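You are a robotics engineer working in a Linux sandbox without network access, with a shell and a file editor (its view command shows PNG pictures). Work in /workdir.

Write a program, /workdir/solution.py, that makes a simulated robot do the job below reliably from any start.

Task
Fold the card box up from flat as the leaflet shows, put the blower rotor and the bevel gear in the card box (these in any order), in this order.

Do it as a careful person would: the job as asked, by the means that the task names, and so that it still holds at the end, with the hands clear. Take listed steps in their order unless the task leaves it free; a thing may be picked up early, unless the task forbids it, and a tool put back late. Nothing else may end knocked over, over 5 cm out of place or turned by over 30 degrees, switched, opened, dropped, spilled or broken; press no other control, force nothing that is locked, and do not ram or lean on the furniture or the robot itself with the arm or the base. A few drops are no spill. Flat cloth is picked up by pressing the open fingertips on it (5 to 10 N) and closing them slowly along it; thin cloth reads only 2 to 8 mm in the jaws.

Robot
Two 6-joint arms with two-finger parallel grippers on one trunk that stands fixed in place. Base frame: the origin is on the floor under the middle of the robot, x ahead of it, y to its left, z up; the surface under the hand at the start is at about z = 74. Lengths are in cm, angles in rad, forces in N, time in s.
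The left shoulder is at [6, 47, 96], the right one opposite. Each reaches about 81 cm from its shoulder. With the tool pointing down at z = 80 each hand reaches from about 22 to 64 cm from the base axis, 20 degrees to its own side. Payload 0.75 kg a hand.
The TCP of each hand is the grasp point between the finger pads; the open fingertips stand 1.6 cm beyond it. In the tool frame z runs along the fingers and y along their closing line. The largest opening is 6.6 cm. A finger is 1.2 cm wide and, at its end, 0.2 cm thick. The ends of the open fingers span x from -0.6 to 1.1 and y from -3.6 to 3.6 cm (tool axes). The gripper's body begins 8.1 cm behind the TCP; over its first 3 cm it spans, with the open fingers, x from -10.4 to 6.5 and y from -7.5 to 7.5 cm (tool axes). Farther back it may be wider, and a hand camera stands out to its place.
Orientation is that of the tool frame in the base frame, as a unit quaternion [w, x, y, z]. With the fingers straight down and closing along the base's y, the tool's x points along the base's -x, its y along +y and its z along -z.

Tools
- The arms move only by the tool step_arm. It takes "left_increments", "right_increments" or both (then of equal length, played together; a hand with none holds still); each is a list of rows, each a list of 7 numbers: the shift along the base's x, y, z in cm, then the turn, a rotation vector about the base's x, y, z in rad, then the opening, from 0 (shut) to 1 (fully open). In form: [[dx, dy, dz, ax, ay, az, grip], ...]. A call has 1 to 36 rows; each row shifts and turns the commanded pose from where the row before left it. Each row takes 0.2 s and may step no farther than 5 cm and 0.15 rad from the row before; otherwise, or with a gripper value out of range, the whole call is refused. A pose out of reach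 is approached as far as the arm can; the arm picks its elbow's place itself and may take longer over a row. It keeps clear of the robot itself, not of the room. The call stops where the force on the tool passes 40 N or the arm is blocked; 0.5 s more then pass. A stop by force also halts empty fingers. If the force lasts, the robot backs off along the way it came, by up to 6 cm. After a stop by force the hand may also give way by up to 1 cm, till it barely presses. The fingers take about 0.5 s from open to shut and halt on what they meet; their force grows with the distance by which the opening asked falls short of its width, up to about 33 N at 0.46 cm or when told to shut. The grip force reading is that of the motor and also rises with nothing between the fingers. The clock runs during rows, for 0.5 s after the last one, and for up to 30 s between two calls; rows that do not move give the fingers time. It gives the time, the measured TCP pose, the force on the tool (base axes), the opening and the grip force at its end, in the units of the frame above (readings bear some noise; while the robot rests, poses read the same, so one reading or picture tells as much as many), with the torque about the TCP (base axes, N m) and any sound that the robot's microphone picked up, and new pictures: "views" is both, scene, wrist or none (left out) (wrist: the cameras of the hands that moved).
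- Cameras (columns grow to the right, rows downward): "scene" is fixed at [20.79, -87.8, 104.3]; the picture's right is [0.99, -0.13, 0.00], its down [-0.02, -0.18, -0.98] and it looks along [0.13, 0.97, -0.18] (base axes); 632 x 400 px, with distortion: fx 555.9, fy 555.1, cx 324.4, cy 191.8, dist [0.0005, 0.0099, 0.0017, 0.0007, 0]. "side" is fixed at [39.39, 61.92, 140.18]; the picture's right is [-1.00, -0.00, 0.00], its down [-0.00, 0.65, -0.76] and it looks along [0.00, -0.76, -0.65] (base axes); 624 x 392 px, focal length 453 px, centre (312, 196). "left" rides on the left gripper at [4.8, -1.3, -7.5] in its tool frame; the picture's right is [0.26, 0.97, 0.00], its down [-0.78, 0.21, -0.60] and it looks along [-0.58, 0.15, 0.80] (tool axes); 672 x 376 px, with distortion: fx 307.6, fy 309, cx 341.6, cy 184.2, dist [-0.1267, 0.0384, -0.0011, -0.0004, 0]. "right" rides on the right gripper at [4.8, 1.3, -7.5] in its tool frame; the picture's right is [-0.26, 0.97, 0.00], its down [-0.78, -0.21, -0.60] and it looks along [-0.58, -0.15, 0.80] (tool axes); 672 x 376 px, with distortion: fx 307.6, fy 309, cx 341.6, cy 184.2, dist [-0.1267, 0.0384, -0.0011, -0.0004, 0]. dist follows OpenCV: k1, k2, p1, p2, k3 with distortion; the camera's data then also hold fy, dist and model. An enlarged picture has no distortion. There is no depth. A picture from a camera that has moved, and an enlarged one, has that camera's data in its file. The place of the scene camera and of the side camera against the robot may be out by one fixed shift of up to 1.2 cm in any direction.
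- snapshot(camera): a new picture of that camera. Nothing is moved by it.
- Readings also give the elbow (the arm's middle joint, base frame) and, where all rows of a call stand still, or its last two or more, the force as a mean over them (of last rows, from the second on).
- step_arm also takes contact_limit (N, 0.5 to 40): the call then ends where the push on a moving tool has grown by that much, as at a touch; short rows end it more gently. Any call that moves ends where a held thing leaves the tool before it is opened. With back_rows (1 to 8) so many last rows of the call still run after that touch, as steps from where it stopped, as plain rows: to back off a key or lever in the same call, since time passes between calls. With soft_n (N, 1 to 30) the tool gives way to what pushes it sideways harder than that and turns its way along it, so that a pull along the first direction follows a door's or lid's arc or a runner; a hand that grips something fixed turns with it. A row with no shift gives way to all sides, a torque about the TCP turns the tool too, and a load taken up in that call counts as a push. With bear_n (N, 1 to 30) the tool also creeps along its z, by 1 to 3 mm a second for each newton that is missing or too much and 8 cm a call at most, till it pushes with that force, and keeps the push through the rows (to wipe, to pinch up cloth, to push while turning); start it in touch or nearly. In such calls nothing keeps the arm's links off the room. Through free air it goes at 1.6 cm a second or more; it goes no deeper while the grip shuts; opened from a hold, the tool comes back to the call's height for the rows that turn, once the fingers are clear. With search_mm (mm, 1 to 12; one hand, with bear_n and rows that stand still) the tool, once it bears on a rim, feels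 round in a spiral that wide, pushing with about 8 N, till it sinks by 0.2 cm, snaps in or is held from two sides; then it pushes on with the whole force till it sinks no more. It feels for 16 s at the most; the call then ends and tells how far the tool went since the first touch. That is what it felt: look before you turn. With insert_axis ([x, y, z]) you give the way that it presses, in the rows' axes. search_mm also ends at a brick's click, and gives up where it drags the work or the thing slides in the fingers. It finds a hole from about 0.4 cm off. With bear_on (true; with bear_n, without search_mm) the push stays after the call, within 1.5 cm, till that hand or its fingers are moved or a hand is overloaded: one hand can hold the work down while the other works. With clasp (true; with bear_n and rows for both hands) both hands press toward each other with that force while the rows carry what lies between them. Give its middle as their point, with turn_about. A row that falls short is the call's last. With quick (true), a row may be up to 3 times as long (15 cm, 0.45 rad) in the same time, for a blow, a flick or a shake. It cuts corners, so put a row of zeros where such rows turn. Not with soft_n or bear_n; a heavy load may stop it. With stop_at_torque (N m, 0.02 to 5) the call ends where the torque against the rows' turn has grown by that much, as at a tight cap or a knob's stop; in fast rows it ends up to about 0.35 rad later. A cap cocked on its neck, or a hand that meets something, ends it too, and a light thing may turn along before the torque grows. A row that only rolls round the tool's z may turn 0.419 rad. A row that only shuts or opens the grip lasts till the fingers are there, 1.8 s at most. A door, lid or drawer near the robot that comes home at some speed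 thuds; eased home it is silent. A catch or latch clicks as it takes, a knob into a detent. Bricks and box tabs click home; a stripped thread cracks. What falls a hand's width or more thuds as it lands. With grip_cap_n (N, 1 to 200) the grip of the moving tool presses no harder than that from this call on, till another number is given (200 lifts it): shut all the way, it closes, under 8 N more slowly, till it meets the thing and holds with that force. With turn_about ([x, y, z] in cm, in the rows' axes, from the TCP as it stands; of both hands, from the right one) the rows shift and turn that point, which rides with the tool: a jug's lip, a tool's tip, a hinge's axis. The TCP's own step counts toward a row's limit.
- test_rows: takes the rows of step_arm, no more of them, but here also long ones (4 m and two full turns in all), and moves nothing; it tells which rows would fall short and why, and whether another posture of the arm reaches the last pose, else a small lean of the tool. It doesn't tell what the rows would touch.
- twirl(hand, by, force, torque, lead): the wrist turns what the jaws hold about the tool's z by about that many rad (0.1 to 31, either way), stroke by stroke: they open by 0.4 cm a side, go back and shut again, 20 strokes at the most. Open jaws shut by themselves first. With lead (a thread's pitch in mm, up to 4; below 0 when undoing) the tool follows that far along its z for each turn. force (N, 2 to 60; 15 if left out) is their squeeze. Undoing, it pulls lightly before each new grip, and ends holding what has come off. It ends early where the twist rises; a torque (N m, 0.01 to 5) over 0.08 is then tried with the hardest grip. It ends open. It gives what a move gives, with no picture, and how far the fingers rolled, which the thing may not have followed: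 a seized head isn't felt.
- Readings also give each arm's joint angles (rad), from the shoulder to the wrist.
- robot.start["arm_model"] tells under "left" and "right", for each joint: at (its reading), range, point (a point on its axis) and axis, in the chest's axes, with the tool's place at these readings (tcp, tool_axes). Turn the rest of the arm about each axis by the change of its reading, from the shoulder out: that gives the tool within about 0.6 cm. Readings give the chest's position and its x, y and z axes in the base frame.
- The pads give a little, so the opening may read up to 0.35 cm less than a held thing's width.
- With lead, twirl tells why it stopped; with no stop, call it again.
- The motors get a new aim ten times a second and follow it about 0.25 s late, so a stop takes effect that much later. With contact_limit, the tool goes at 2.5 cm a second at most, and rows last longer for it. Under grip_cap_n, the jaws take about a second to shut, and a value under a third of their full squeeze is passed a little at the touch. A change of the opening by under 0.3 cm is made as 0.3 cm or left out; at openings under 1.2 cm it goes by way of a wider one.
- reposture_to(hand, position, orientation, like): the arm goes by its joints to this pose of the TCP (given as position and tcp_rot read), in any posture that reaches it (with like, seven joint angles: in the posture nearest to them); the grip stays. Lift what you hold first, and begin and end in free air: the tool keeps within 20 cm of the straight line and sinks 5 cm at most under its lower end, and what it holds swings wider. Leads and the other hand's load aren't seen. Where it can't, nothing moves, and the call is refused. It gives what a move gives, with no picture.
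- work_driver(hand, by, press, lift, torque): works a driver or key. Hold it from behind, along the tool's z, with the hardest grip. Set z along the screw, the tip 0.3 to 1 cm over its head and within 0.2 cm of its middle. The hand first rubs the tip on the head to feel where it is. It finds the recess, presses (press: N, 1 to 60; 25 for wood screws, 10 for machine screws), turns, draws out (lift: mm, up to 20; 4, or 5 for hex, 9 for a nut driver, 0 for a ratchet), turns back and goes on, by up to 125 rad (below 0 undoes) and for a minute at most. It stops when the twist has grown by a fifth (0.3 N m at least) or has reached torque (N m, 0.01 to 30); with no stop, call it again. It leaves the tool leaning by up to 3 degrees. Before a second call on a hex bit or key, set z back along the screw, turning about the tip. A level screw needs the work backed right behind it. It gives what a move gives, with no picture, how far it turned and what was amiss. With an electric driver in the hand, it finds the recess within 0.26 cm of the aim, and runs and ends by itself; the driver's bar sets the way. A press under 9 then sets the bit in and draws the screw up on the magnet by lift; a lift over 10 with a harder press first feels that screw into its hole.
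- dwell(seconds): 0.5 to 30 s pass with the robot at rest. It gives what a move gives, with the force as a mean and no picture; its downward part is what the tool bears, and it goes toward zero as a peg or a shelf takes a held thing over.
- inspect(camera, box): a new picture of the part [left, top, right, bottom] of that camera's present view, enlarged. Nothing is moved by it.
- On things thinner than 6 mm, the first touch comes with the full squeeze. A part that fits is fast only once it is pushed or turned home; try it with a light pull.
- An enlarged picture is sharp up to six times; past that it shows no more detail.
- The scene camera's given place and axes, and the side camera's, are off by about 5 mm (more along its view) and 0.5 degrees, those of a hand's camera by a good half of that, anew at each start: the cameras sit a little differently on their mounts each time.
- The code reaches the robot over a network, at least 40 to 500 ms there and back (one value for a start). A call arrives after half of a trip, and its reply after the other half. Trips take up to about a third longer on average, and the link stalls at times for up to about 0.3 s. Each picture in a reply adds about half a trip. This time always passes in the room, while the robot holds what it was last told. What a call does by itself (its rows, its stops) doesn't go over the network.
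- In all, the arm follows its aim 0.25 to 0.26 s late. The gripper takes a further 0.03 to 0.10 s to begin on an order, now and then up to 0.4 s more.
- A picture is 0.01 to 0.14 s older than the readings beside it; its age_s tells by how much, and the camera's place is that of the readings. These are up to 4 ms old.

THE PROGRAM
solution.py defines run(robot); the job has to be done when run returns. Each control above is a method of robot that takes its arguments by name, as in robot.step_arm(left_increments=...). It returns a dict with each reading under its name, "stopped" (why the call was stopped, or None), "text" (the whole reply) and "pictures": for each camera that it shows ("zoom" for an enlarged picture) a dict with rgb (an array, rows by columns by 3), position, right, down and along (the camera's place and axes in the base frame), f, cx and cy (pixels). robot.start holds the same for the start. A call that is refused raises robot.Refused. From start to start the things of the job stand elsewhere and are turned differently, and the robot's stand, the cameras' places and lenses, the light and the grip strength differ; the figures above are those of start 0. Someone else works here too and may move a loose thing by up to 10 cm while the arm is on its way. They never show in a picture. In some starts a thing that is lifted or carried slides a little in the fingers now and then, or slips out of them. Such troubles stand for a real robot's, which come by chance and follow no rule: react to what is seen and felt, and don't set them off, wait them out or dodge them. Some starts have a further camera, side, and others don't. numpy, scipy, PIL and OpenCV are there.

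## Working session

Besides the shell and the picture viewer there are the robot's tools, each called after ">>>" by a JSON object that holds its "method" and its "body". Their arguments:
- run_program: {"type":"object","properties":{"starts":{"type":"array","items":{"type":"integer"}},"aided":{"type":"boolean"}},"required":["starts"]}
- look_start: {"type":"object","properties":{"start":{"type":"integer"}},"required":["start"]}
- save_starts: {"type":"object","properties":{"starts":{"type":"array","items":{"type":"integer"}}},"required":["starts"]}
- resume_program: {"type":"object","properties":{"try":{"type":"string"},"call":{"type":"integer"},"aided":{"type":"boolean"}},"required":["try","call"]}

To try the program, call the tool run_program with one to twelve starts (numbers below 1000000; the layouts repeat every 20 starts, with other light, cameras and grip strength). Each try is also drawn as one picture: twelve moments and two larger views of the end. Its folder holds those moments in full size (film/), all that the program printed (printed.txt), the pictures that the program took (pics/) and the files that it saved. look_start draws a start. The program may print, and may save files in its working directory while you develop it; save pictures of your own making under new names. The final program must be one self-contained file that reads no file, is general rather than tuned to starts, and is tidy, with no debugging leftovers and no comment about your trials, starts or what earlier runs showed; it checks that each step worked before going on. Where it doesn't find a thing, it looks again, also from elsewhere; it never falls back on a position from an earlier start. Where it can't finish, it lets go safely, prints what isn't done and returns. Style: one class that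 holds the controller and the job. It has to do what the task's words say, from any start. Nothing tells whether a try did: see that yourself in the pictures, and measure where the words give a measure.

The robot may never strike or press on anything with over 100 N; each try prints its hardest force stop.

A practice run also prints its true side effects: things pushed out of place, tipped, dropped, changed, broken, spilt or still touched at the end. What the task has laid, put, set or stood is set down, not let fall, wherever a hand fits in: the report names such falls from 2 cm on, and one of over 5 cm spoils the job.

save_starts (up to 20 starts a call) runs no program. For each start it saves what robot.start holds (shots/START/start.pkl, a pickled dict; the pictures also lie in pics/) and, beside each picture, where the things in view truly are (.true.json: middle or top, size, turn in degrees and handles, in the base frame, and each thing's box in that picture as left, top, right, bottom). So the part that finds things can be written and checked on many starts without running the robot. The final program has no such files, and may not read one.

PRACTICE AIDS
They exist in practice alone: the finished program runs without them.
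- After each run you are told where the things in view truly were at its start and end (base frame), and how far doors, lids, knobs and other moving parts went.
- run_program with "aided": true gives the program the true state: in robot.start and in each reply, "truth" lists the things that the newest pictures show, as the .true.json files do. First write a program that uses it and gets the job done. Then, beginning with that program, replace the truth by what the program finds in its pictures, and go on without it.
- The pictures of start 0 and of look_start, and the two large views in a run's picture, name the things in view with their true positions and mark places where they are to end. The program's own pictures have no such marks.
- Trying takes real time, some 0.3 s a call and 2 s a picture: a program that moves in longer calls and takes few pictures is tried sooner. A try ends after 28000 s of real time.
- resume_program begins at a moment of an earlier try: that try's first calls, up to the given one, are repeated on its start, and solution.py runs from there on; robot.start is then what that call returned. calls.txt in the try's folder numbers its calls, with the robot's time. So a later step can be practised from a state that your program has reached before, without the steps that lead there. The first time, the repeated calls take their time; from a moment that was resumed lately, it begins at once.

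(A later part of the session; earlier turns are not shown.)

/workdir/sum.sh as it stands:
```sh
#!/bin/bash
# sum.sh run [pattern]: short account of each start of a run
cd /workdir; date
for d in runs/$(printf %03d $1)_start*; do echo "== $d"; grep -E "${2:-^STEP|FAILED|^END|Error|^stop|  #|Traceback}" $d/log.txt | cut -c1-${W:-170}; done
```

>>> {"method": "run_program", "body": {"starts": [0,3,10,13], "aided": true}}

```text
start 0: the program ran to its end; ended at 229 s after 143 calls; force stops 0; side effects: none; picture: runs/071_start0/film.png
truly, at the start (base frame, cm): card box middle [35.4, 0.5, 74.1], turned -54.0 degrees; blower rotor middle [32.0, -25.2, 75.7], turned -102.0 degrees; card box inside top [35.7, 0.7, 74.3], turned -54.0 degrees; bevel gear middle [39.9, -26.9, 75.6], turned -102.0 degrees; order tray middle [35.9, -26.0, 74.6], turned -102.0 degrees; folded teal t-shirt middle [57.2, -40.0, 79.2], turned -90.0 degrees; folded teal t-shirt middle [58.3, -40.1, 77.1], turned -89.0 degrees; folded teal t-shirt middle [57.4, -39.8, 75.0], turned -91.0 degrees; card box right front ear middle [35.5, -16.1, 74.1], turned to 0.0 degrees (shut 90.0, open 0.0); card box right inner wall middle [47.7, -16.4, 74.1], turned to 0.0 degrees (shut 90.0, open 0.0); card box left outer wall middle [27.1, 11.8, 74.1], turned to 0.0 degrees (shut 90.0, open 0.0); card box right wall top middle [45.7, -13.6, 74.1], turned to 0.0 degrees (shut 90.0, open 0.0); card box left front ear middle [19.6, 5.7, 74.1], turned to 0.0 degrees (shut 90.0, open 0.0); card box front wall middle [27.5, -5.3, 74.1], turned to 0.0 degrees (shut 90.0, open 0.0); card box left wall top middle [25.0, 14.6, 74.1], turned to 0.0 degrees (shut 90.0, open 0.0); card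 box right outer wall middle [43.7, -10.8, 74.1], turned to 0.0 degrees (shut 90.0, open 0.0)
truly, at the end (base frame, cm): card box middle [35.1, 17.3, 74.2], turned -73.0 degrees; blower rotor middle [32.0, -25.2, 75.7], turned -102.0 degrees; card box inside top [35.4, 17.4, 74.3], turned -73.0 degrees; bevel gear middle [39.9, -26.9, 75.6], turned -102.0 degrees; card box back wall middle [43.6, 19.9, 76.3], turned to 43.7 degrees (shut 90.0, open 0.0); card box left back ear middle [39.5, 32.8, 76.2], turned to -0.1 degrees (shut 90.0, open 0.0); card box left outer wall middle [30.9, 30.6, 74.2], turned to 0.0 degrees (shut 90.0, open 0.0); card box left wall top middle [29.8, 33.9, 74.2], turned to 0.2 degrees (shut 90.0, open 0.0); card box right back ear middle [47.6, 7.0, 76.2], turned to -0.9 degrees (shut 90.0, open 0.0); card box front wall middle [25.8, 14.3, 74.8], turned to 12.6 degrees (shut 90.0, open 0.0); card box left inner wall middle [28.8, 37.2, 74.2], turned to -0.1 degrees (shut 90.0, open 0.0); card box right outer wall middle [39.3, 3.9, 74.2], turned to -0.0 degrees (shut 90.0, open 0.0); card box left front ear middle [21.9, 27.2, 74.8], turned to -0.2 degrees (shut 90.0, open 0.0); card box right wall top middle [40.3, 0.6, 74.2], turned to 0.3 degrees (shut 90.0, open 0.0); card box right front ear middle [30.0, 1.5, 74.9], turned to 0.8 degrees (shut 90.0, open 0.0); card box right inner wall middle [41.3, -2.7, 74.2], turned to -0.0 degrees (shut 90.0, open 0.0)
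truly, parts that move: card box right front ear turns from 90 (shut) to 0 (open) degrees: 0 at the start, 0 to 3 on the way, 0.8 at the end; card box right inner wall turns from 90 (shut) to 0 (open) degrees: 0 at the start, 0 to 0 on the way, -0 at the end; card box left outer wall turns from 90 (shut) to 0 (open) degrees: 0 at the start, -0.1 to 0.3 on the way, 0 at the end; card box right wall top turns from 90 (shut) to 0 (open) degrees: 0 at the start, 0 to 0.5 on the way, 0.3 at the end; card box left front ear turns from 90 (shut) to 0 (open) degrees: 0 at the start, -0.2 to 0 on the way, -0.2 at the end; card box front wall turns from 90 (shut) to 0 (open) degrees: 0 at the start, 0 to 35.9 on the way, 12.6 at the end; card box left wall top turns from 90 (shut) to 0 (open) degrees: 0 at the start, 0 to 0.4 on the way, 0.2 at the end; card box right outer wall turns from 90 (shut) to 0 (open) degrees: 0 at the start, 0 to 3.1 on the way, -0 at the end

start 3: the program ran to its end; ended at 284 s after 148 calls; force stops 0; side effects: om box is still touched; picture: runs/071_start3/film.png
truly, at the start (base frame, cm): card box middle [26.0, 19.8, 74.1], turned -66.0 degrees; blower rotor middle [25.2, -20.2, 75.7], turned -3.0 degrees; card box inside top [26.4, 19.9, 74.3], turned -66.0 degrees; bevel gear middle [25.6, -12.2, 75.6], turned -3.0 degrees; card box back wall middle [35.0, 23.8, 74.1], turned to 0.0 degrees (shut 90.0, open 0.0); card box left back ear middle [29.3, 36.0, 74.1], turned to 0.0 degrees (shut 90.0, open 0.0); card box left outer wall middle [20.3, 32.5, 74.1], turned to 0.0 degrees (shut 90.0, open 0.0); card box left wall top middle [18.9, 35.7, 74.1], turned to 0.0 degrees (shut 90.0, open 0.0); order tray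 middle [25.4, -16.2, 74.6], turned -3.0 degrees; card box right back ear middle [40.4, 11.4, 74.1], turned to 0.0 degrees (shut 90.0, open 0.0); card box right inner wall middle [34.6, 0.7, 74.1], turned to 0.0 degrees (shut 90.0, open 0.0); card box left inner wall middle [17.4, 38.8, 74.1], turned to 0.0 degrees (shut 90.0, open 0.0); card box right wall top middle [33.2, 3.8, 74.1], turned to 0.0 degrees (shut 90.0, open 0.0); box leaflet middle [63.5, 19.4, 87.3], turned -107.0 degrees; card box right outer wall middle [31.7, 7.0, 74.1], turned to 0.0 degrees (shut 90.0, open 0.0); card box right front ear middle [22.7, 3.5, 74.1], turned to 0.0 degrees (shut 90.0, open 0.0)
truly, at the end (base frame, cm): card box middle [38.9, 17.4, 74.2], turned -93.0 degrees; blower rotor middle [25.2, -20.2, 75.7], turned -3.0 degrees; card box inside top [39.3, 17.4, 74.3], turned -93.0 degrees; bevel gear middle [25.6, -12.2, 75.6], turned -3.0 degrees; card box right outer wall middle [38.2, 3.4, 74.2], turned to 0.0 degrees (shut 90.0, open 0.0); card box right wall top middle [38.1, -0.1, 74.2], turned to 0.4 degrees (shut 90.0, open 0.0); card box right back ear middle [45.5, 3.6, 77.1], turned to -6.1 degrees (shut 90.0, open 0.0); card box right front ear middle [31.3, 4.3, 77.2], turned to -0.6 degrees (shut 90.0, open 0.0); card box right inner wall middle [37.9, -3.5, 74.2], turned to -0.0 degrees (shut 90.0, open 0.0); card box back wall middle [45.8, 17.1, 77.3], turned to 84.7 degrees (shut 90.0, open 0.0); card box front wall middle [31.9, 17.7, 77.3], turned to 83.7 degrees (shut 90.0, open 0.0); card box left front ear middle [32.5, 31.2, 77.2], turned to -0.6 degrees (shut 90.0, open 0.0); card box left back ear middle [46.9, 30.5, 77.1], turned to -8.3 degrees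 (shut 90.0, open 0.0); card box left outer wall middle [39.6, 31.4, 74.2], turned to -0.0 degrees (shut 90.0, open 0.0); card box left wall top middle [39.7, 34.9, 74.1], turned to 0.0 degrees (shut 90.0, open 0.0); card box left inner wall middle [39.9, 38.3, 74.2], turned to 0.0 degrees (shut 90.0, open 0.0)
truly, parts that move: card box back wall turns from 90 (shut) to 0 (open) degrees: 0 at the start, 0 to 143.8 on the way, 84.7 at the end; card box left back ear turns from 90 (shut) to 0 (open) degrees: 0 at the start, -20.7 to 0.2 on the way, -8.3 at the end; card box left outer wall turns from 90 (shut) to 0 (open) degrees: 0 at the start, -0.1 to 0.1 on the way, -0 at the end; card box left wall top turns from 90 (shut) to 0 (open) degrees: 0 at the start, 0 to 0 on the way, 0 at the end; card box right back ear turns from 90 (shut) to 0 (open) degrees: 0 at the start, -20.7 to 0 on the way, -6.1 at the end; card box right inner wall turns from 90 (shut) to 0 (open) degrees: 0 at the start, 0 to 0 on the way, -0 at the end; card box left inner wall turns from 90 (shut) to 0 (open) degrees: 0 at the start, 0 to 0 on the way, 0 at the end; card box right wall top turns from 90 (shut) to 0 (open) degrees: 0 at the start, 0 to 0.4 on the way, 0.4 at the end

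start 10: the program ran to its end; ended at 260 s after 148 calls; force stops 1, the hardest at 44 N; side effects: om box is still touched; picture: runs/071_start10/film.png
truly, at the start (base frame, cm): card box middle [35.0, 14.2, 74.1], turned -90.0 degrees; blower rotor middle [31.6, -16.5, 75.7], turned -112.0 degrees; card box inside top [35.4, 14.2, 74.3], turned -90.0 degrees; bevel gear middle [39.0, -19.6, 75.6], turned -112.0 degrees; card box left back ear middle [44.8, 27.6, 74.1], turned to 0.0 degrees (shut 90.0, open 0.0); card box left outer wall middle [35.1, 28.2, 74.1], turned to 0.0 degrees (shut 90.0, open 0.0); card box left wall top middle [35.1, 31.7, 74.1], turned to 0.0 degrees (shut 90.0, open 0.0); card box back wall middle [44.9, 14.2, 74.1], turned to 0.0 degrees (shut 90.0, open 0.0); card box left inner wall middle [35.1, 35.1, 74.1], turned to 0.0 degrees (shut 90.0, open 0.0); card box right inner wall middle [35.0, -6.7, 74.1], turned to 0.0 degrees (shut 90.0, open 0.0); order tray middle [35.3, -18.0, 74.6], turned -112.0 degrees; card box right wall top middle [35.0, -3.3, 74.1], turned to 0.0 degrees (shut 90.0, open 0.0); card box right outer wall middle [35.0, 0.2, 74.1], turned to 0.0 degrees (shut 90.0, open 0.0); card box left front ear middle [25.4, 27.7, 74.1], turned to 0.0 degrees (shut 90.0, open 0.0); card box right front ear middle [25.3, 0.7, 74.1], turned to 0.0 degrees (shut 90.0, open 0.0); card box right back ear middle [44.7, 0.7, 74.1], turned to 0.0 degrees (shut 90.0, open 0.0)
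truly, at the end (base frame, cm): card box middle [38.2, 16.1, 74.1], turned -89.0 degrees; blower rotor middle [31.6, -16.5, 75.7], turned -112.0 degrees; card box inside top [38.6, 16.1, 74.3], turned -89.0 degrees; bevel gear middle [39.0, -19.6, 75.6], turned -112.0 degrees; card box right outer wall middle [38.4, 2.1, 74.2], turned to 0.1 degrees (shut 90.0, open 0.0); card box right back ear middle [45.8, 2.8, 77.1], turned to -9.1 degrees (shut 90.0, open 0.0); card box right wall top middle [38.5, -1.4, 74.2], turned to 0.5 degrees (shut 90.0, open 0.0); card box right front ear middle [31.4, 2.5, 77.2], turned to -0.6 degrees (shut 90.0, open 0.0); card box right inner wall middle [38.5, -4.8, 74.2], turned to 0.0 degrees (shut 90.0, open 0.0); card box back wall middle [45.1, 16.2, 77.3], turned to 85.1 degrees (shut 90.0, open 0.0); card box front wall middle [31.2, 16.0, 77.3], turned to 84.0 degrees (shut 90.0, open 0.0); card box left front ear middle [31.0, 29.5, 77.2], turned to -0.6 degrees (shut 90.0, open 0.0); card box left back ear middle [45.3, 29.7, 77.1], turned to -9.1 degrees (shut 90.0, open 0.0); card box left outer wall middle [38.0, 30.1, 74.2], turned to 0.0 degrees (shut 90.0, open 0.0); card box left wall top middle [37.9, 33.6, 74.2], turned to 0.0 degrees (shut 90.0, open 0.0); card box left inner wall middle [37.9, 37.0, 74.2], turned to -0.0 degrees (shut 90.0, open 0.0)
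truly, parts that move: card box left back ear turns from 90 (shut) to 0 (open) degrees: 0 at the start, -21.9 to 0 on the way, -9.1 at the end; card box left outer wall turns from 90 (shut) to 0 (open) degrees: 0 at the start, 0 to 0.1 on the way, 0 at the end; card box left wall top turns from 90 (shut) to 0 (open) degrees: 0 at the start, -0.1 to 0.2 on the way, 0 at the end; card box back wall turns from 90 (shut) to 0 (open) degrees: 0 at the start, 0 to 144.3 on the way, 85.1 at the end; card box left inner wall turns from 90 (shut) to 0 (open) degrees: 0 at the start, -0.1 to 0 on the way, -0 at the end; card box right inner wall turns from 90 (shut) to 0 (open) degrees: 0 at the start, 0 to 0 on the way, 0 at the end; card box right wall top turns from 90 (shut) to 0 (open) degrees: 0 at the start, 0 to 0.5 on the way, 0.5 at the end; card box right outer wall turns from 90 (shut) to 0 (open) degrees: 0 at the start, 0 to 1.9 on the way, 0.1 at the end

start 13: the program ran to its end; ended at 345 s after 206 calls; force stops 1, the hardest at 40 N; side effects: none; picture: runs/071_start13/film.png
truly, at the start (base frame, cm): card box middle [35.3, 26.6, 74.1], turned -66.0 degrees; blower rotor middle [22.0, -6.6, 75.7], turned -100.0 degrees; card box inside top [35.6, 26.8, 74.3], turned -66.0 degrees; bevel gear middle [29.9, -7.9, 75.6], turned -100.0 degrees; order tray middle [25.9, -7.2, 74.6], turned -100.0 degrees; card box right front ear middle [31.9, 10.4, 74.1], turned to 0.0 degrees (shut 90.0, open 0.0); card box left back ear middle [38.6, 42.9, 74.1], turned to 0.0 degrees (shut 90.0, open 0.0); card box left outer wall middle [29.5, 39.4, 74.1], turned to 0.0 degrees (shut 90.0, open 0.0); card box left wall top middle [28.1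, 42.6, 74.1], turned to 0.0 degrees (shut 90.0, open 0.0); card box right inner wall middle [43.8, 7.6, 74.1], turned to 0.0 degrees (shut 90.0, open 0.0); card box right wall top middle [42.4, 10.7, 74.1], turned to 0.0 degrees (shut 90.0, open 0.0); card box back wall middle [44.2, 30.7, 74.1], turned to 0.0 degrees (shut 90.0, open 0.0); card box left inner wall middle [26.7, 45.7, 74.1], turned to 0.0 degrees (shut 90.0, open 0.0); card box right outer wall middle [41.0, 13.9, 74.1], turned to 0.0 degrees (shut 90.0, open 0.0); card box front wall middle [26.3, 22.6, 74.1], turned to 0.0 degrees (shut 90.0, open 0.0); card box left front ear middle [20.9, 35.0, 74.1], turned to 0.0 degrees (shut 90.0, open 0.0)
truly, at the end (base frame, cm): card box middle [32.5, 23.0, 74.1], turned -89.0 degrees; blower rotor middle [22.0, -6.6, 75.7], turned -100.0 degrees; card box inside top [32.9, 23.0, 74.3], turned -89.0 degrees; bevel gear middle [29.9, -7.9, 75.6], turned -100.0 degrees; card box right back ear middle [39.9, 9.7, 77.1], turned to -5.2 degrees (shut 90.0, open 0.0); card box left back ear middle [39.3, 36.6, 77.1], turned to -3.0 degrees (shut 90.0, open 0.0); card box left front ear middle [24.6, 36.4, 77.0], turned to -0.0 degrees (shut 90.0, open 0.0); card box right inner wall middle [32.8, 2.1, 74.2], turned to 0.0 degrees (shut 90.0, open 0.0); card box back wall middle [39.4, 23.2, 77.3], turned to 84.9 degrees (shut 90.0, open 0.0); card box front wall middle [24.8, 22.9, 77.1], turned to 71.2 degrees (shut 90.0, open 0.0); card box right wall top middle [32.8, 5.6, 74.2], turned to 0.4 degrees (shut 90.0, open 0.0); card box left outer wall middle [32.2, 37.0, 74.2], turned to 0.0 degrees (shut 90.0, open 0.0); card box right outer wall middle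 [32.7, 9.0, 74.2], turned to 0.0 degrees (shut 90.0, open 0.0); card box left wall top middle [32.2, 40.5, 74.2], turned to 0.2 degrees (shut 90.0, open 0.0); card box left inner wall middle [32.1, 44.0, 74.2], turned to -0.1 degrees (shut 90.0, open 0.0); order tray middle [25.9, -7.2, 74.6], turned -100.0 degrees
truly, parts that move: card box right front ear turns from 90 (shut) to 0 (open) degrees: 0 at the start, -31.4 to 1.3 on the way, -14.4 at the end; card box left back ear turns from 90 (shut) to 0 (open) degrees: 0 at the start, -17.2 to 0.9 on the way, -3 at the end; card box left outer wall turns from 90 (shut) to 0 (open) degrees: 0 at the start, -0.2 to 0.1 on the way, 0 at the end; card box left wall top turns from 90 (shut) to 0 (open) degrees: 0 at the start, 0 to 0.4 on the way, 0.2 at the end; card box right inner wall turns from 90 (shut) to 0 (open) degrees: 0 at the start, 0 to 0.1 on the way, 0 at the end; card box right wall top turns from 90 (shut) to 0 (open) degrees: 0 at the start, -0.1 to 0.5 on the way, 0.4 at the end; card box back wall turns from 90 (shut) to 0 (open) degrees: 0 at the start, 0 to 142.6 on the way, 84.9 at the end; card box left inner wall turns from 90 (shut) to 0 (open) degrees: 0 at the start, -0.1 to 0 on the way, -0.1 at the end
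```

```bash
cd /workdir; ./sum.sh 71
```

```text
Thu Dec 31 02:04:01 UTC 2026
== runs/071_start0
STEP 1 survey  call 0 t0 |  box[35.4  0.5 36. ] t0
STEP 2 slide_blank  call 6 t6 |  box[35.4  0.5 36. ] t0
STEP 3 survey  call 17 t32 |  box[31.4 15.7  0. ] t0
STEP 4 open_wall 1 call 25 t44 |  box[31.5 15.7 -2. ] t0
STEP 5 raise_wall 1 call 61 t91 | B15 box[31.  17.7  3. ] t0
STEP 6 open_wall -1 call 79 t132 | B55 rf1 rb-1 Ro0 box[26.8 16.7 15. ] t0
STEP 7 straighten  call 116 t172 | F13 B54 rf1 rb-1 box[34.1 16.4 19. ] t0
FAILED RuntimeError('the fingers missed the wall') ['straighten:887', 'pinch_wall:872'] F13 B48 rf1 rb-1 box[35.  17.2 18. ] t0
STEP 8 survey  call 121 t182 | F13 B48 rf1 rb-1 box[35.  17.2 18. ] t0
STEP 9 straighten  call 128 t191 | F13 B48 rf1 rb-1 box[35.  17.2 18. ] t0
FAILED RuntimeError('the fingers missed the wall') ['straighten:887', 'pinch_wall:872'] F13 B44 rf1 rb-1 box[35.1 17.3 17. ] t0
STEP 10 survey  call 132 t205 | F13 B44 rf1 rb-1 box[35.1 17.3 17. ] t0
STEP 11 straighten  call 139 t215 | F13 B44 rf1 rb-1 box[35.1 17.3 17. ] t0
FAILED RuntimeError('the fingers missed the wall') ['straighten:887', 'pinch_wall:872'] F13 B44 rf1 rb-1 box[35.1 17.3 17. ] t0
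stop
== runs/071_start10
STEP 1 survey  call 0 t0 |  box[35.  14.2  0. ] t0
STEP 2 slide_blank  call 6 t5 |  box[35.  14.2  0. ] t0
STEP 3 survey  call 17 t32 |  box[31.6 16.6 -6. ] t0
STEP 4 open_wall 1 call 25 t44 |  box[31.7 16.7 -6. ] t0
STEP 5 raise_wall 1 call 60 t95 | B18 box[29.6 16.   1. ] t0
STEP 6 open_wall -1 call 83 t146 | B86 rb-9 lb-9 box[31.6 17.   5. ] t0
  # ['stops so far: 1, the hardest at 44 N', 'stopped in row 3 (right hand): the force on the tool passed its limit at 44 N (the readings are from after the stop); the co
FAILED RuntimeError('a move was stopped') ['open_wall:920', 'move:628'] F26 B85 rb-9 lb-9 Rt0 box[37.6 16.2  5. ] t0
STEP 7 survey  call 122 t195 | F26 B85 rb-9 lb-9 Rt0 box[37.6 16.2  5. ] t0
STEP 8 raise_wall -1 call 130 t207 | F26 B85 rb-9 lb-9 Rt0 box[37.6 16.2  5. ] t0
STEP 9 fold_ear -1 1 call 148 t259 | F84 B85 rf-1 lf-1 rb-9 lb-9 Rt0 box[38.2 16.1  1. ] t0
stop
== runs/071_start13
STEP 1 survey  call 0 t0 |  box[35.3 26.6 24. ] t0
STEP 2 slide_blank  call 6 t5 |  box[35.3 26.6 24. ] t0
  # ["right hand out of reach, approached as far as the arm can: row 21 (row 21: the arm would meet the robot's body; short by 0.8 cm and 0.0 rad)"]
FAILED RuntimeError('a pose was out of reach') ['slide_blank:854', 'drag:818', 'move:633']  box[33.6 22.3 -3. ] t0
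STEP 3 survey  call 20 t34 |  box[33.6 22.3 -3. ] t0
STEP 4 raise_wall 1 call 28 t45 |  box[32.8 22.9 -7. ] t0
STEP 5 raise_wall 1 call 47 t94 |  box[33.1 22.8 -6. ] t0
STEP 6 open_wall 1 call 59 t126 | B1 box[33.1 22.8 -6. ] t0
  # ['stops so far: 1, the hardest at 40 N', 'stopped in row 1 (right hand): the force on the tool passed its limit at 40 N (the readings are from after the stop); the co
FAILED RuntimeError('a move was stopped') ['open_wall:918', 'move:628'] B1 box[31.9 22.1 -3. ] t0
STEP 7 survey  call 77 t146 | B1 box[31.9 22.1 -3. ] t0
STEP 8 open_wall 1 call 85 t158 | B1 box[31.7 22.2 -2. ] t0
STEP 9 raise_wall 1 call 117 t200 | B24 rf1 box[30.4 21.7  1. ] t0
STEP 10 open_wall -1 call 139 t245 | B85 rf1 rb-5 lb-5 box[32.1 22.9  4. ] t0
STEP 11 raise_wall -1 call 176 t285 | F21 B84 rf1 rb-5 lb-5 Rt0 box[37.2 21.2  8. ] t0
STEP 12 straighten  call 197 t330 | F73 B84 rf-15 rb-5 lb0 Rt0 box[42.8 23.3 -6. ] t0
STEP 13 fold_ear -1 1 call 206 t345 | F71 B85 rf-14 rb-5 lb-3 box[32.5 23.   1. ] t0
stop
== runs/071_start3
STEP 1 survey  call 0 t0 |  box[26.  19.8 24. ] t0
STEP 2 slide_blank  call 6 t6 |  box[26.  19.8 24. ] t0
STEP 3 survey  call 17 t36 |  box[32.1 17.8 -3. ] t0
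STEP 4 open_wall 1 call 25 t50 |  box[32.4 17.9 -2. ] t0
STEP 5 raise_wall 1 call 57 t104 | B20 box[30.5 18.3  4. ] t0
STEP 6 open_wall -1 call 77 t154 | B86 rb-8 lb-8 box[30.1 18.6  7. ] t0
STEP 7 straighten  call 115 t209 | F22 B85 rf1 rb-8 lb-8 box[36.9 16.9 13. ] t0
STEP 8 raise_wall -1 call 124 t228 | F22 B86 rf1 rb-6 lb-8 box[31.8 18.1  0. ] t0
STEP 9 fold_ear -1 1 call 148 t283 | F84 B85 rf-1 lf-1 rb-6 lb-8 box[38.9 17.4 -3. ] t0
stop
```

```bash
cd /workdir; awk '/^STEP 4/,/^STEP 6/' runs/071_start0/log.txt | cut -c1-150;  awk '/^STEP 11/,/^STEP 12/' runs/071_start13/log.txt | cut -c1-150; awk '/^STEP 6/,/^STEP 7/' runs/071_start10/log.txt | cut -c1-150
```

```text
STEP 4 open_wall 1 call 25 t44 |  box[31.5 15.7 -2. ] t0
 hover right (0.5, -13.5) 28
 look7 r 22+164/87 box [ 1.8 -0.6 -3.7] dz -0.85 w [-3.9 -1.9 -1.2] 
 slid [34.5  16.77 -5.75] t65 r [  0.8 -12.9   0.6] F [-1. -1. 11.] op 6.6/0 |  box[33.2 17.9 -3. ] t0
 clamp [  0.    0.  -27.9] t70 r [  0.7 -13.    0.6] F [ 8. 16. 24.] op 6.5/0 |  box[33.1 17.7 -3. ] t0
 hold t70 r [  0.7 -13.    0.6] F [ 8. 16. 24.] op 6.5/0 |  box[33.1 17.7 -3. ] t0
 axes left (103, 7, 8)
 look8 l 20+127/135 box [ 0.1 -0.3 -0.3] dz -0.24 w [2.1 0.1 1.8] 
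 down -0.02 t76 l [10.1 -9.9  0.5] F [-2.  2. 12.] op 6.6/0 |  box[33.1 17.6 -3. ] t0
   m [0.2 0.1 0. ] [ 6. -1.  6.] [ 9.9 -9.9  0.5] H24  box[33.1 17.6 -3. ] t0
   m [-0.1  0.3  0. ] [6. 3. 5.] [ 9.6 -9.7  0.6] H26  box[32.9 17.5 -2. ] t0
   m [-0.3  0.4  0. ] [19. -4.  3.] [ 9.5 -9.6  0.6] H29  box[32.6 17.5 -1. ] t0
   m [-0.6  0.8  0.1] [22. -4.  1.] [ 9.2 -9.2  0.6] H31  box[32.1 17.6  0. ] t0
   m [-0.6  0.8  0.1] [19. -2.  0.] [ 9.2 -9.2  0.6] H32  box[32.  17.6  0. ] t0
   m [-0.6  0.9  0.1] [18. -2. -3.] [ 9.1 -9.2  0.6] H32  box[32.  17.6  0. ] t0
   m [-0.6  0.9 -0.1] [19. -1. -3.] [ 9.1 -9.1  0.6] H30  box[31.9 17.6  1. ] t0
   m [-0.7  1.  -0.2] [22. -2. -4.] [ 9.  -9.   0.9] H32 B2 box[31.8 17.6  1. ] t0
   m [-0.7  1.  -0.2] [21. -3. -4.] [ 9.  -9.   1.3] H31 B6 box[31.7 17.6  1. ] t0
   m [-0.7  1.1 -0.3] [21. -2. -4.] [ 8.9 -9.   1.8] H35 B10 box[31.7 17.6  1. ] t0
   m [-0.7  1.3 -0.5] [21. -3. -5.] [ 8.7 -8.8  2.2] H34 B14 box[31.5 17.7  2. ] t0
   m [-0.6  1.4 -0.7] [20. -2. -3.] [ 8.5 -8.6  2.6] H31 B18 box[31.3 17.8  3. ] t0
   m [-0.6  1.5 -0.7] [19. -2. -2.] [ 8.2 -8.5  3.2] H31 B23 box[31.2 17.8  3. ] t0
   m [-0.4  1.4 -0.7] [15. -2. -4.] [ 8.  -8.6  3.6] H29 B28 box[31.2 17.8  3. ] t0
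   m [-0.4  1.4 -0.6] [16. -3. -1.] [ 7.6 -8.6  4.2] H27 B35 box[31.1 17.8  3. ] t0
   m [-0.2  1.4 -0.6] [15. -2.  0.] [ 7.3 -8.6  4.7] H28 B40 box[31.1 17.8  3. ] t0
   m [-2.8 -0.4 -1.1] [ 8. -5. -2.] [  4.2 -10.4   4.6] H30 B15 box[31.1 17.8  3. ] t0
 look9 l 21+120/129 22+120/126 22+120/125 box [ 0.4 -0.1 -0.6] dz -0.16 w [2.  0.  1.5] B14
STEP 5 raise_wall 1 call 61 t91 | B15 box[31.  17.7  3. ] t0
 hover right (-1.2, -9.2) 28
 look10 r 17+201/98 box [ 1.2 -0.5 -2.5] dz -0.89 w [-2.9 -2.1 -1. ] B14
 hold t103 r [-1.7 -9.2  0.5] F [-2. -4. 15.] op 0.0/26 | B15 box[31.3 18.   3. ] t0
 axes left (90, 14.0, 12)
 look11 l 13+83/121 box [ 0.3 -0.3 -0.3] dz -0.08 w [2.2 0.3 1.4] B16
   m [-1.1  0.1 -0.3] [ 8. -4. -7.] [ 5.5 -2.4  4.4] H15 B40 rf3 rb1 Ro3 box[28.9 17.2  7. ] t3
   m [-1.1  0.4 -0.1] [10. -3. -0.] [ 1.7 -2.1  5.8] H15 B73 rf1 rb-1 Ro1 box[28.  17.2 10. ] t0
   m [ 0.1  0.7 -0.3] [7. 1. 5.] [-0.4 -1.8  3.7] H16 B96 rf1 rb-1 Ro0 box[27.6 17.  12. ] t0
   m [-0.1  0.8 -0.4] [6. 1. 5.] [-0.6 -1.7  3.6] H16 B96 rf1 rb-1 Ro0 box[27.4 16.9 13. ] t0
   m [ 0.   0.2 -0.1] [-5.  3.  2.] [ 3.9 -2.3  5.8] H14 B55 rf1 rb-1 Ro0 box[26.8 16.7 15. ] t0
 look12 l 127+206/24 233+206/24 297+206/24 box [  3.7   0.3 -13.9] dz -0.08 w [ 2.2 -0.   1.4] B87 rb-8 lb-8
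STEP 6 open_wall -1 call 79 t132 | B55 rf1 rb-1 Ro0 box[26.8 16.7 15. ] t0
STEP 11 raise_wall -1 call 176 t285 | F21 B84 rf1 rb-5 lb-5 Rt0 box[37.2 21.2  8. ] t0
 hover right (1.2, -10.1) 37
 look27 r 22+131/71 box [-0.2 -0.2  0. ] dz -0.26 w [-0.7  1.2 -0. ] F16 B83 rb-8 lb-4
 slid [39.82 23.8   6.04] t298 r [  0.7 -10.2   0.6] F [ 1.  3. 10.] op 0.0/15 | F21 B84 rf1 rb-5 lb-5 Rt0 box[39.7 24.1  6. ] t0
 hold t301 r [ -0.4 -10.5   0.5] F [-4. -3. 12.] op 0.0/14 | F21 B84 rf1 rb-5 lb-5 Rt0 box[40.  23.6  5. ] t0
 axes left (90, -11.0, 12)
 look28 l 8+221/84 box [-0.2 -0.3 -1.3] dz -0.17 w [-1.8  1.1  1.9] F19 B83 rb-8 lb-4
   m [ 0.8 -0.   0.1] [-5.  1. -7.] [-5.6 -2.5  4.8] H15 F57 B84 rf1 rb-5 lb-5 Ro2 Rt0 box[41.  23.7  2. ] t2
   m [1.2 0.3 0.2] [-7.  5.  2.] [-1.4 -2.2  5.9] H16 F94 B84 rf-1 rb-5 lb-5 Rt0 box[41.9 23.9  0. ] t0
   m [ 0.4 -0.3  0.4] [-9.  3. 13.] [ 1.  -2.8  4.2] H12 F119 B84 rf-25 rb-5 Rt0 box[42.8 23.3 -6. ] t0
   m [ 0.6 -0.4  0.3] [-7.  2.  9.] [ 1.1 -2.9  4.1] H10 F122 B84 rf-31 rb-5 lb1 Rt0 box[42.8 23.3 -6. ] t0
   m [ 0.2  0.1 -0.1] [ 4. -3. -3.] [-3.6 -2.4  5.6] H12 F73 B84 rf-15 rb-5 lb1 Rt0 box[42.9 23.3 -6. ] t0
 look29 l 28+249/74 120+298/15 155+316/13 box [-0.8 -0.4 -1.2] dz -0.13 w [-2.3  2.2  2. ] F74 B83 rf-8 lf-5 rb-8 lb-4
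STEP 12 straighten  call 197 t330 | F73 B84 rf-15 rb-5 lb0 Rt0 box[42.8 23.3 -6. ] t0
STEP 6 open_wall -1 call 83 t146 | B86 rb-9 lb-9 box[31.6 17.   5. ] t0
 hover right (-0.5, -13.5) 28
 look13 r 16+144/63 box [-0.1  0.4  0.1] dz -0.20 w [-0.1  2.5 -1.3] B84 rb-8 lb-8
 slid [38.44 17.12  5.12] t161 r [ -0.3 -13.4   0.3] F [-7. -3. 12.] op 6.6/0 | B85 rb-9 lb-9 box[37.9 17.2  6. ] t0
 clamp [  0.   0. -32.] t168 r [ -0.8 -13.9   0.3] F [ 8. 10. 28.] op 6.6/1 | B85 rb-9 lb-9 box[37.7 16.8  6. ] t0
 hold t168 r [ -0.8 -13.9   0.3] F [ 8. 10. 28.] op 6.6/1 | B85 rb-9 lb-9 box[37.7 16.8  6. ] t0
 axes left (77, -7, 8)
 look14 l 8+241/158 box [0.2 0.3 0. ] dz 0.00 w [-2.7  0.7  3. ] B84 rb-8 lb-8
 down -0.10 t176 l [-10.4 -10.    0.4] F [ 1. -4.  8.] op 6.6/0 | B85 rb-9 lb-9 box[37.6 16.7  6. ] t0
   m [-0.6  0.1  0. ] [-6.  0.  9.] [-10.3 -10.    0.4] H30 B85 rb-9 lb-9 box[37.4 16.5  7. ] t0
   m [-0.6  0.   0. ] [-11.  -1.  13.] [-10.3 -10.    0.5] H29 B85 rb-9 lb-9 box[37.2 16.3  7. ] t0
   m [-0.6 -0.   0. ] [-16.   4.  10.] [-10.3 -10.1   0.5] H28 B85 rb-9 lb-9 box[37.2 16.3  6. ] t0
   m [-0.6 -0.1  0. ] [-21.  10.  13.] [-10.3 -10.1   0.5] H29 B85 rb-9 lb-9 box[37.2 16.3  6. ] t0
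   m [-0.6 -0.1  0. ] [-21.  13.  11.] [-10.3 -10.1   0.5] H29 B85 rb-9 lb-9 box[37.2 16.3  6. ] t0
   m [-0.6 -0.1  0. ] [-21.   9.   9.] [-10.4 -10.1   0.5] H29 B85 rb-9 lb-9 box[37.2 16.3  6. ] t0
   m [-0.6 -0.1 -0.2] [-17.   7.  -3.] [-10.4 -10.1   0.5] H30 B85 rb-9 lb-9 box[37.2 16.3  6. ] t0
   m [-0.6 -0.1 -0.5] [-18.   3.  -6.] [-10.3 -10.1   0.5] H30 F0 B85 rb-9 lb-9 box[37.3 16.3  6. ] t0
   m [-0.6 -0.1 -0.6] [-17.   5.  -5.] [-10.3 -10.1   0.8] H31 F4 B85 rb-9 lb-9 box[37.3 16.2  6. ] t0
   m [-0.7 -0.  -0.6] [-17.   5.  -5.] [-10.2 -10.1   1.3] H31 F8 B85 rb-9 lb-9 box[37.4 16.2  6. ] t0
   m [-0.8 -0.1 -0.7] [-18.   4.  -5.] [-10.1 -10.1   1.9] H30 F13 B85 rb-9 lb-9 Ro1 box[37.4 16.2  6. ] t1
   m [-0.8 -0.1 -0.6] [-17.   4.  -4.] [ -9.9 -10.1   2.6] H30 F20 B85 rb-9 lb-9 Ro1 box[37.5 16.2  6. ] t1
   m [-0.9 -0.1 -0.6] [-18.   5.  -3.] [ -9.6 -10.1   3.2] H31 F26 B85 rb-9 lb-9 Ro1 box[37.5 16.2  6. ] t1
   m [-0.8 -0.  -0.4] [-15.   5.  -1.] [ -9.2 -10.1   3.9] H30 F33 B85 rb-9 lb-9 Ro1 box[37.5 16.2  6. ] t1
   m [-0.7 -0.  -0.2] [-14.   6.   1.] [ -8.7 -10.1   4.6] H32 F41 B85 rb-9 lb-9 Ro1 box[37.5 16.2  5. ] t1
   m [-0.8 -0.1 -0.2] [-13.   7.   3.] [ -8.3 -10.1   5. ] H32 F47 B85 rb-9 lb-9 Ro1 box[37.5 16.2  5. ] t1
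   m [-0.4 -0.2  0.2] [-11.   6.   4.] [ -7.4 -10.2   5.8] H34 F57 B85 rb-9 lb-9 Ro2 box[37.5 16.2  5. ] t2
  # ['stops so far: 1, the hardest at 44 N', 'stopped in row 3 (right hand): the force on the tool passed its limit at 44 N (the readings are from aft
FAILED RuntimeError('a move was stopped') ['open_wall:920', 'move:628'] F26 B85 rb-9 lb-9 Rt0 box[37.6 16.2  5. ] t0
 pic 15
STEP 7 survey  call 122 t195 | F26 B85 rb-9 lb-9 Rt0 box[37.6 16.2  5. ] t0
```

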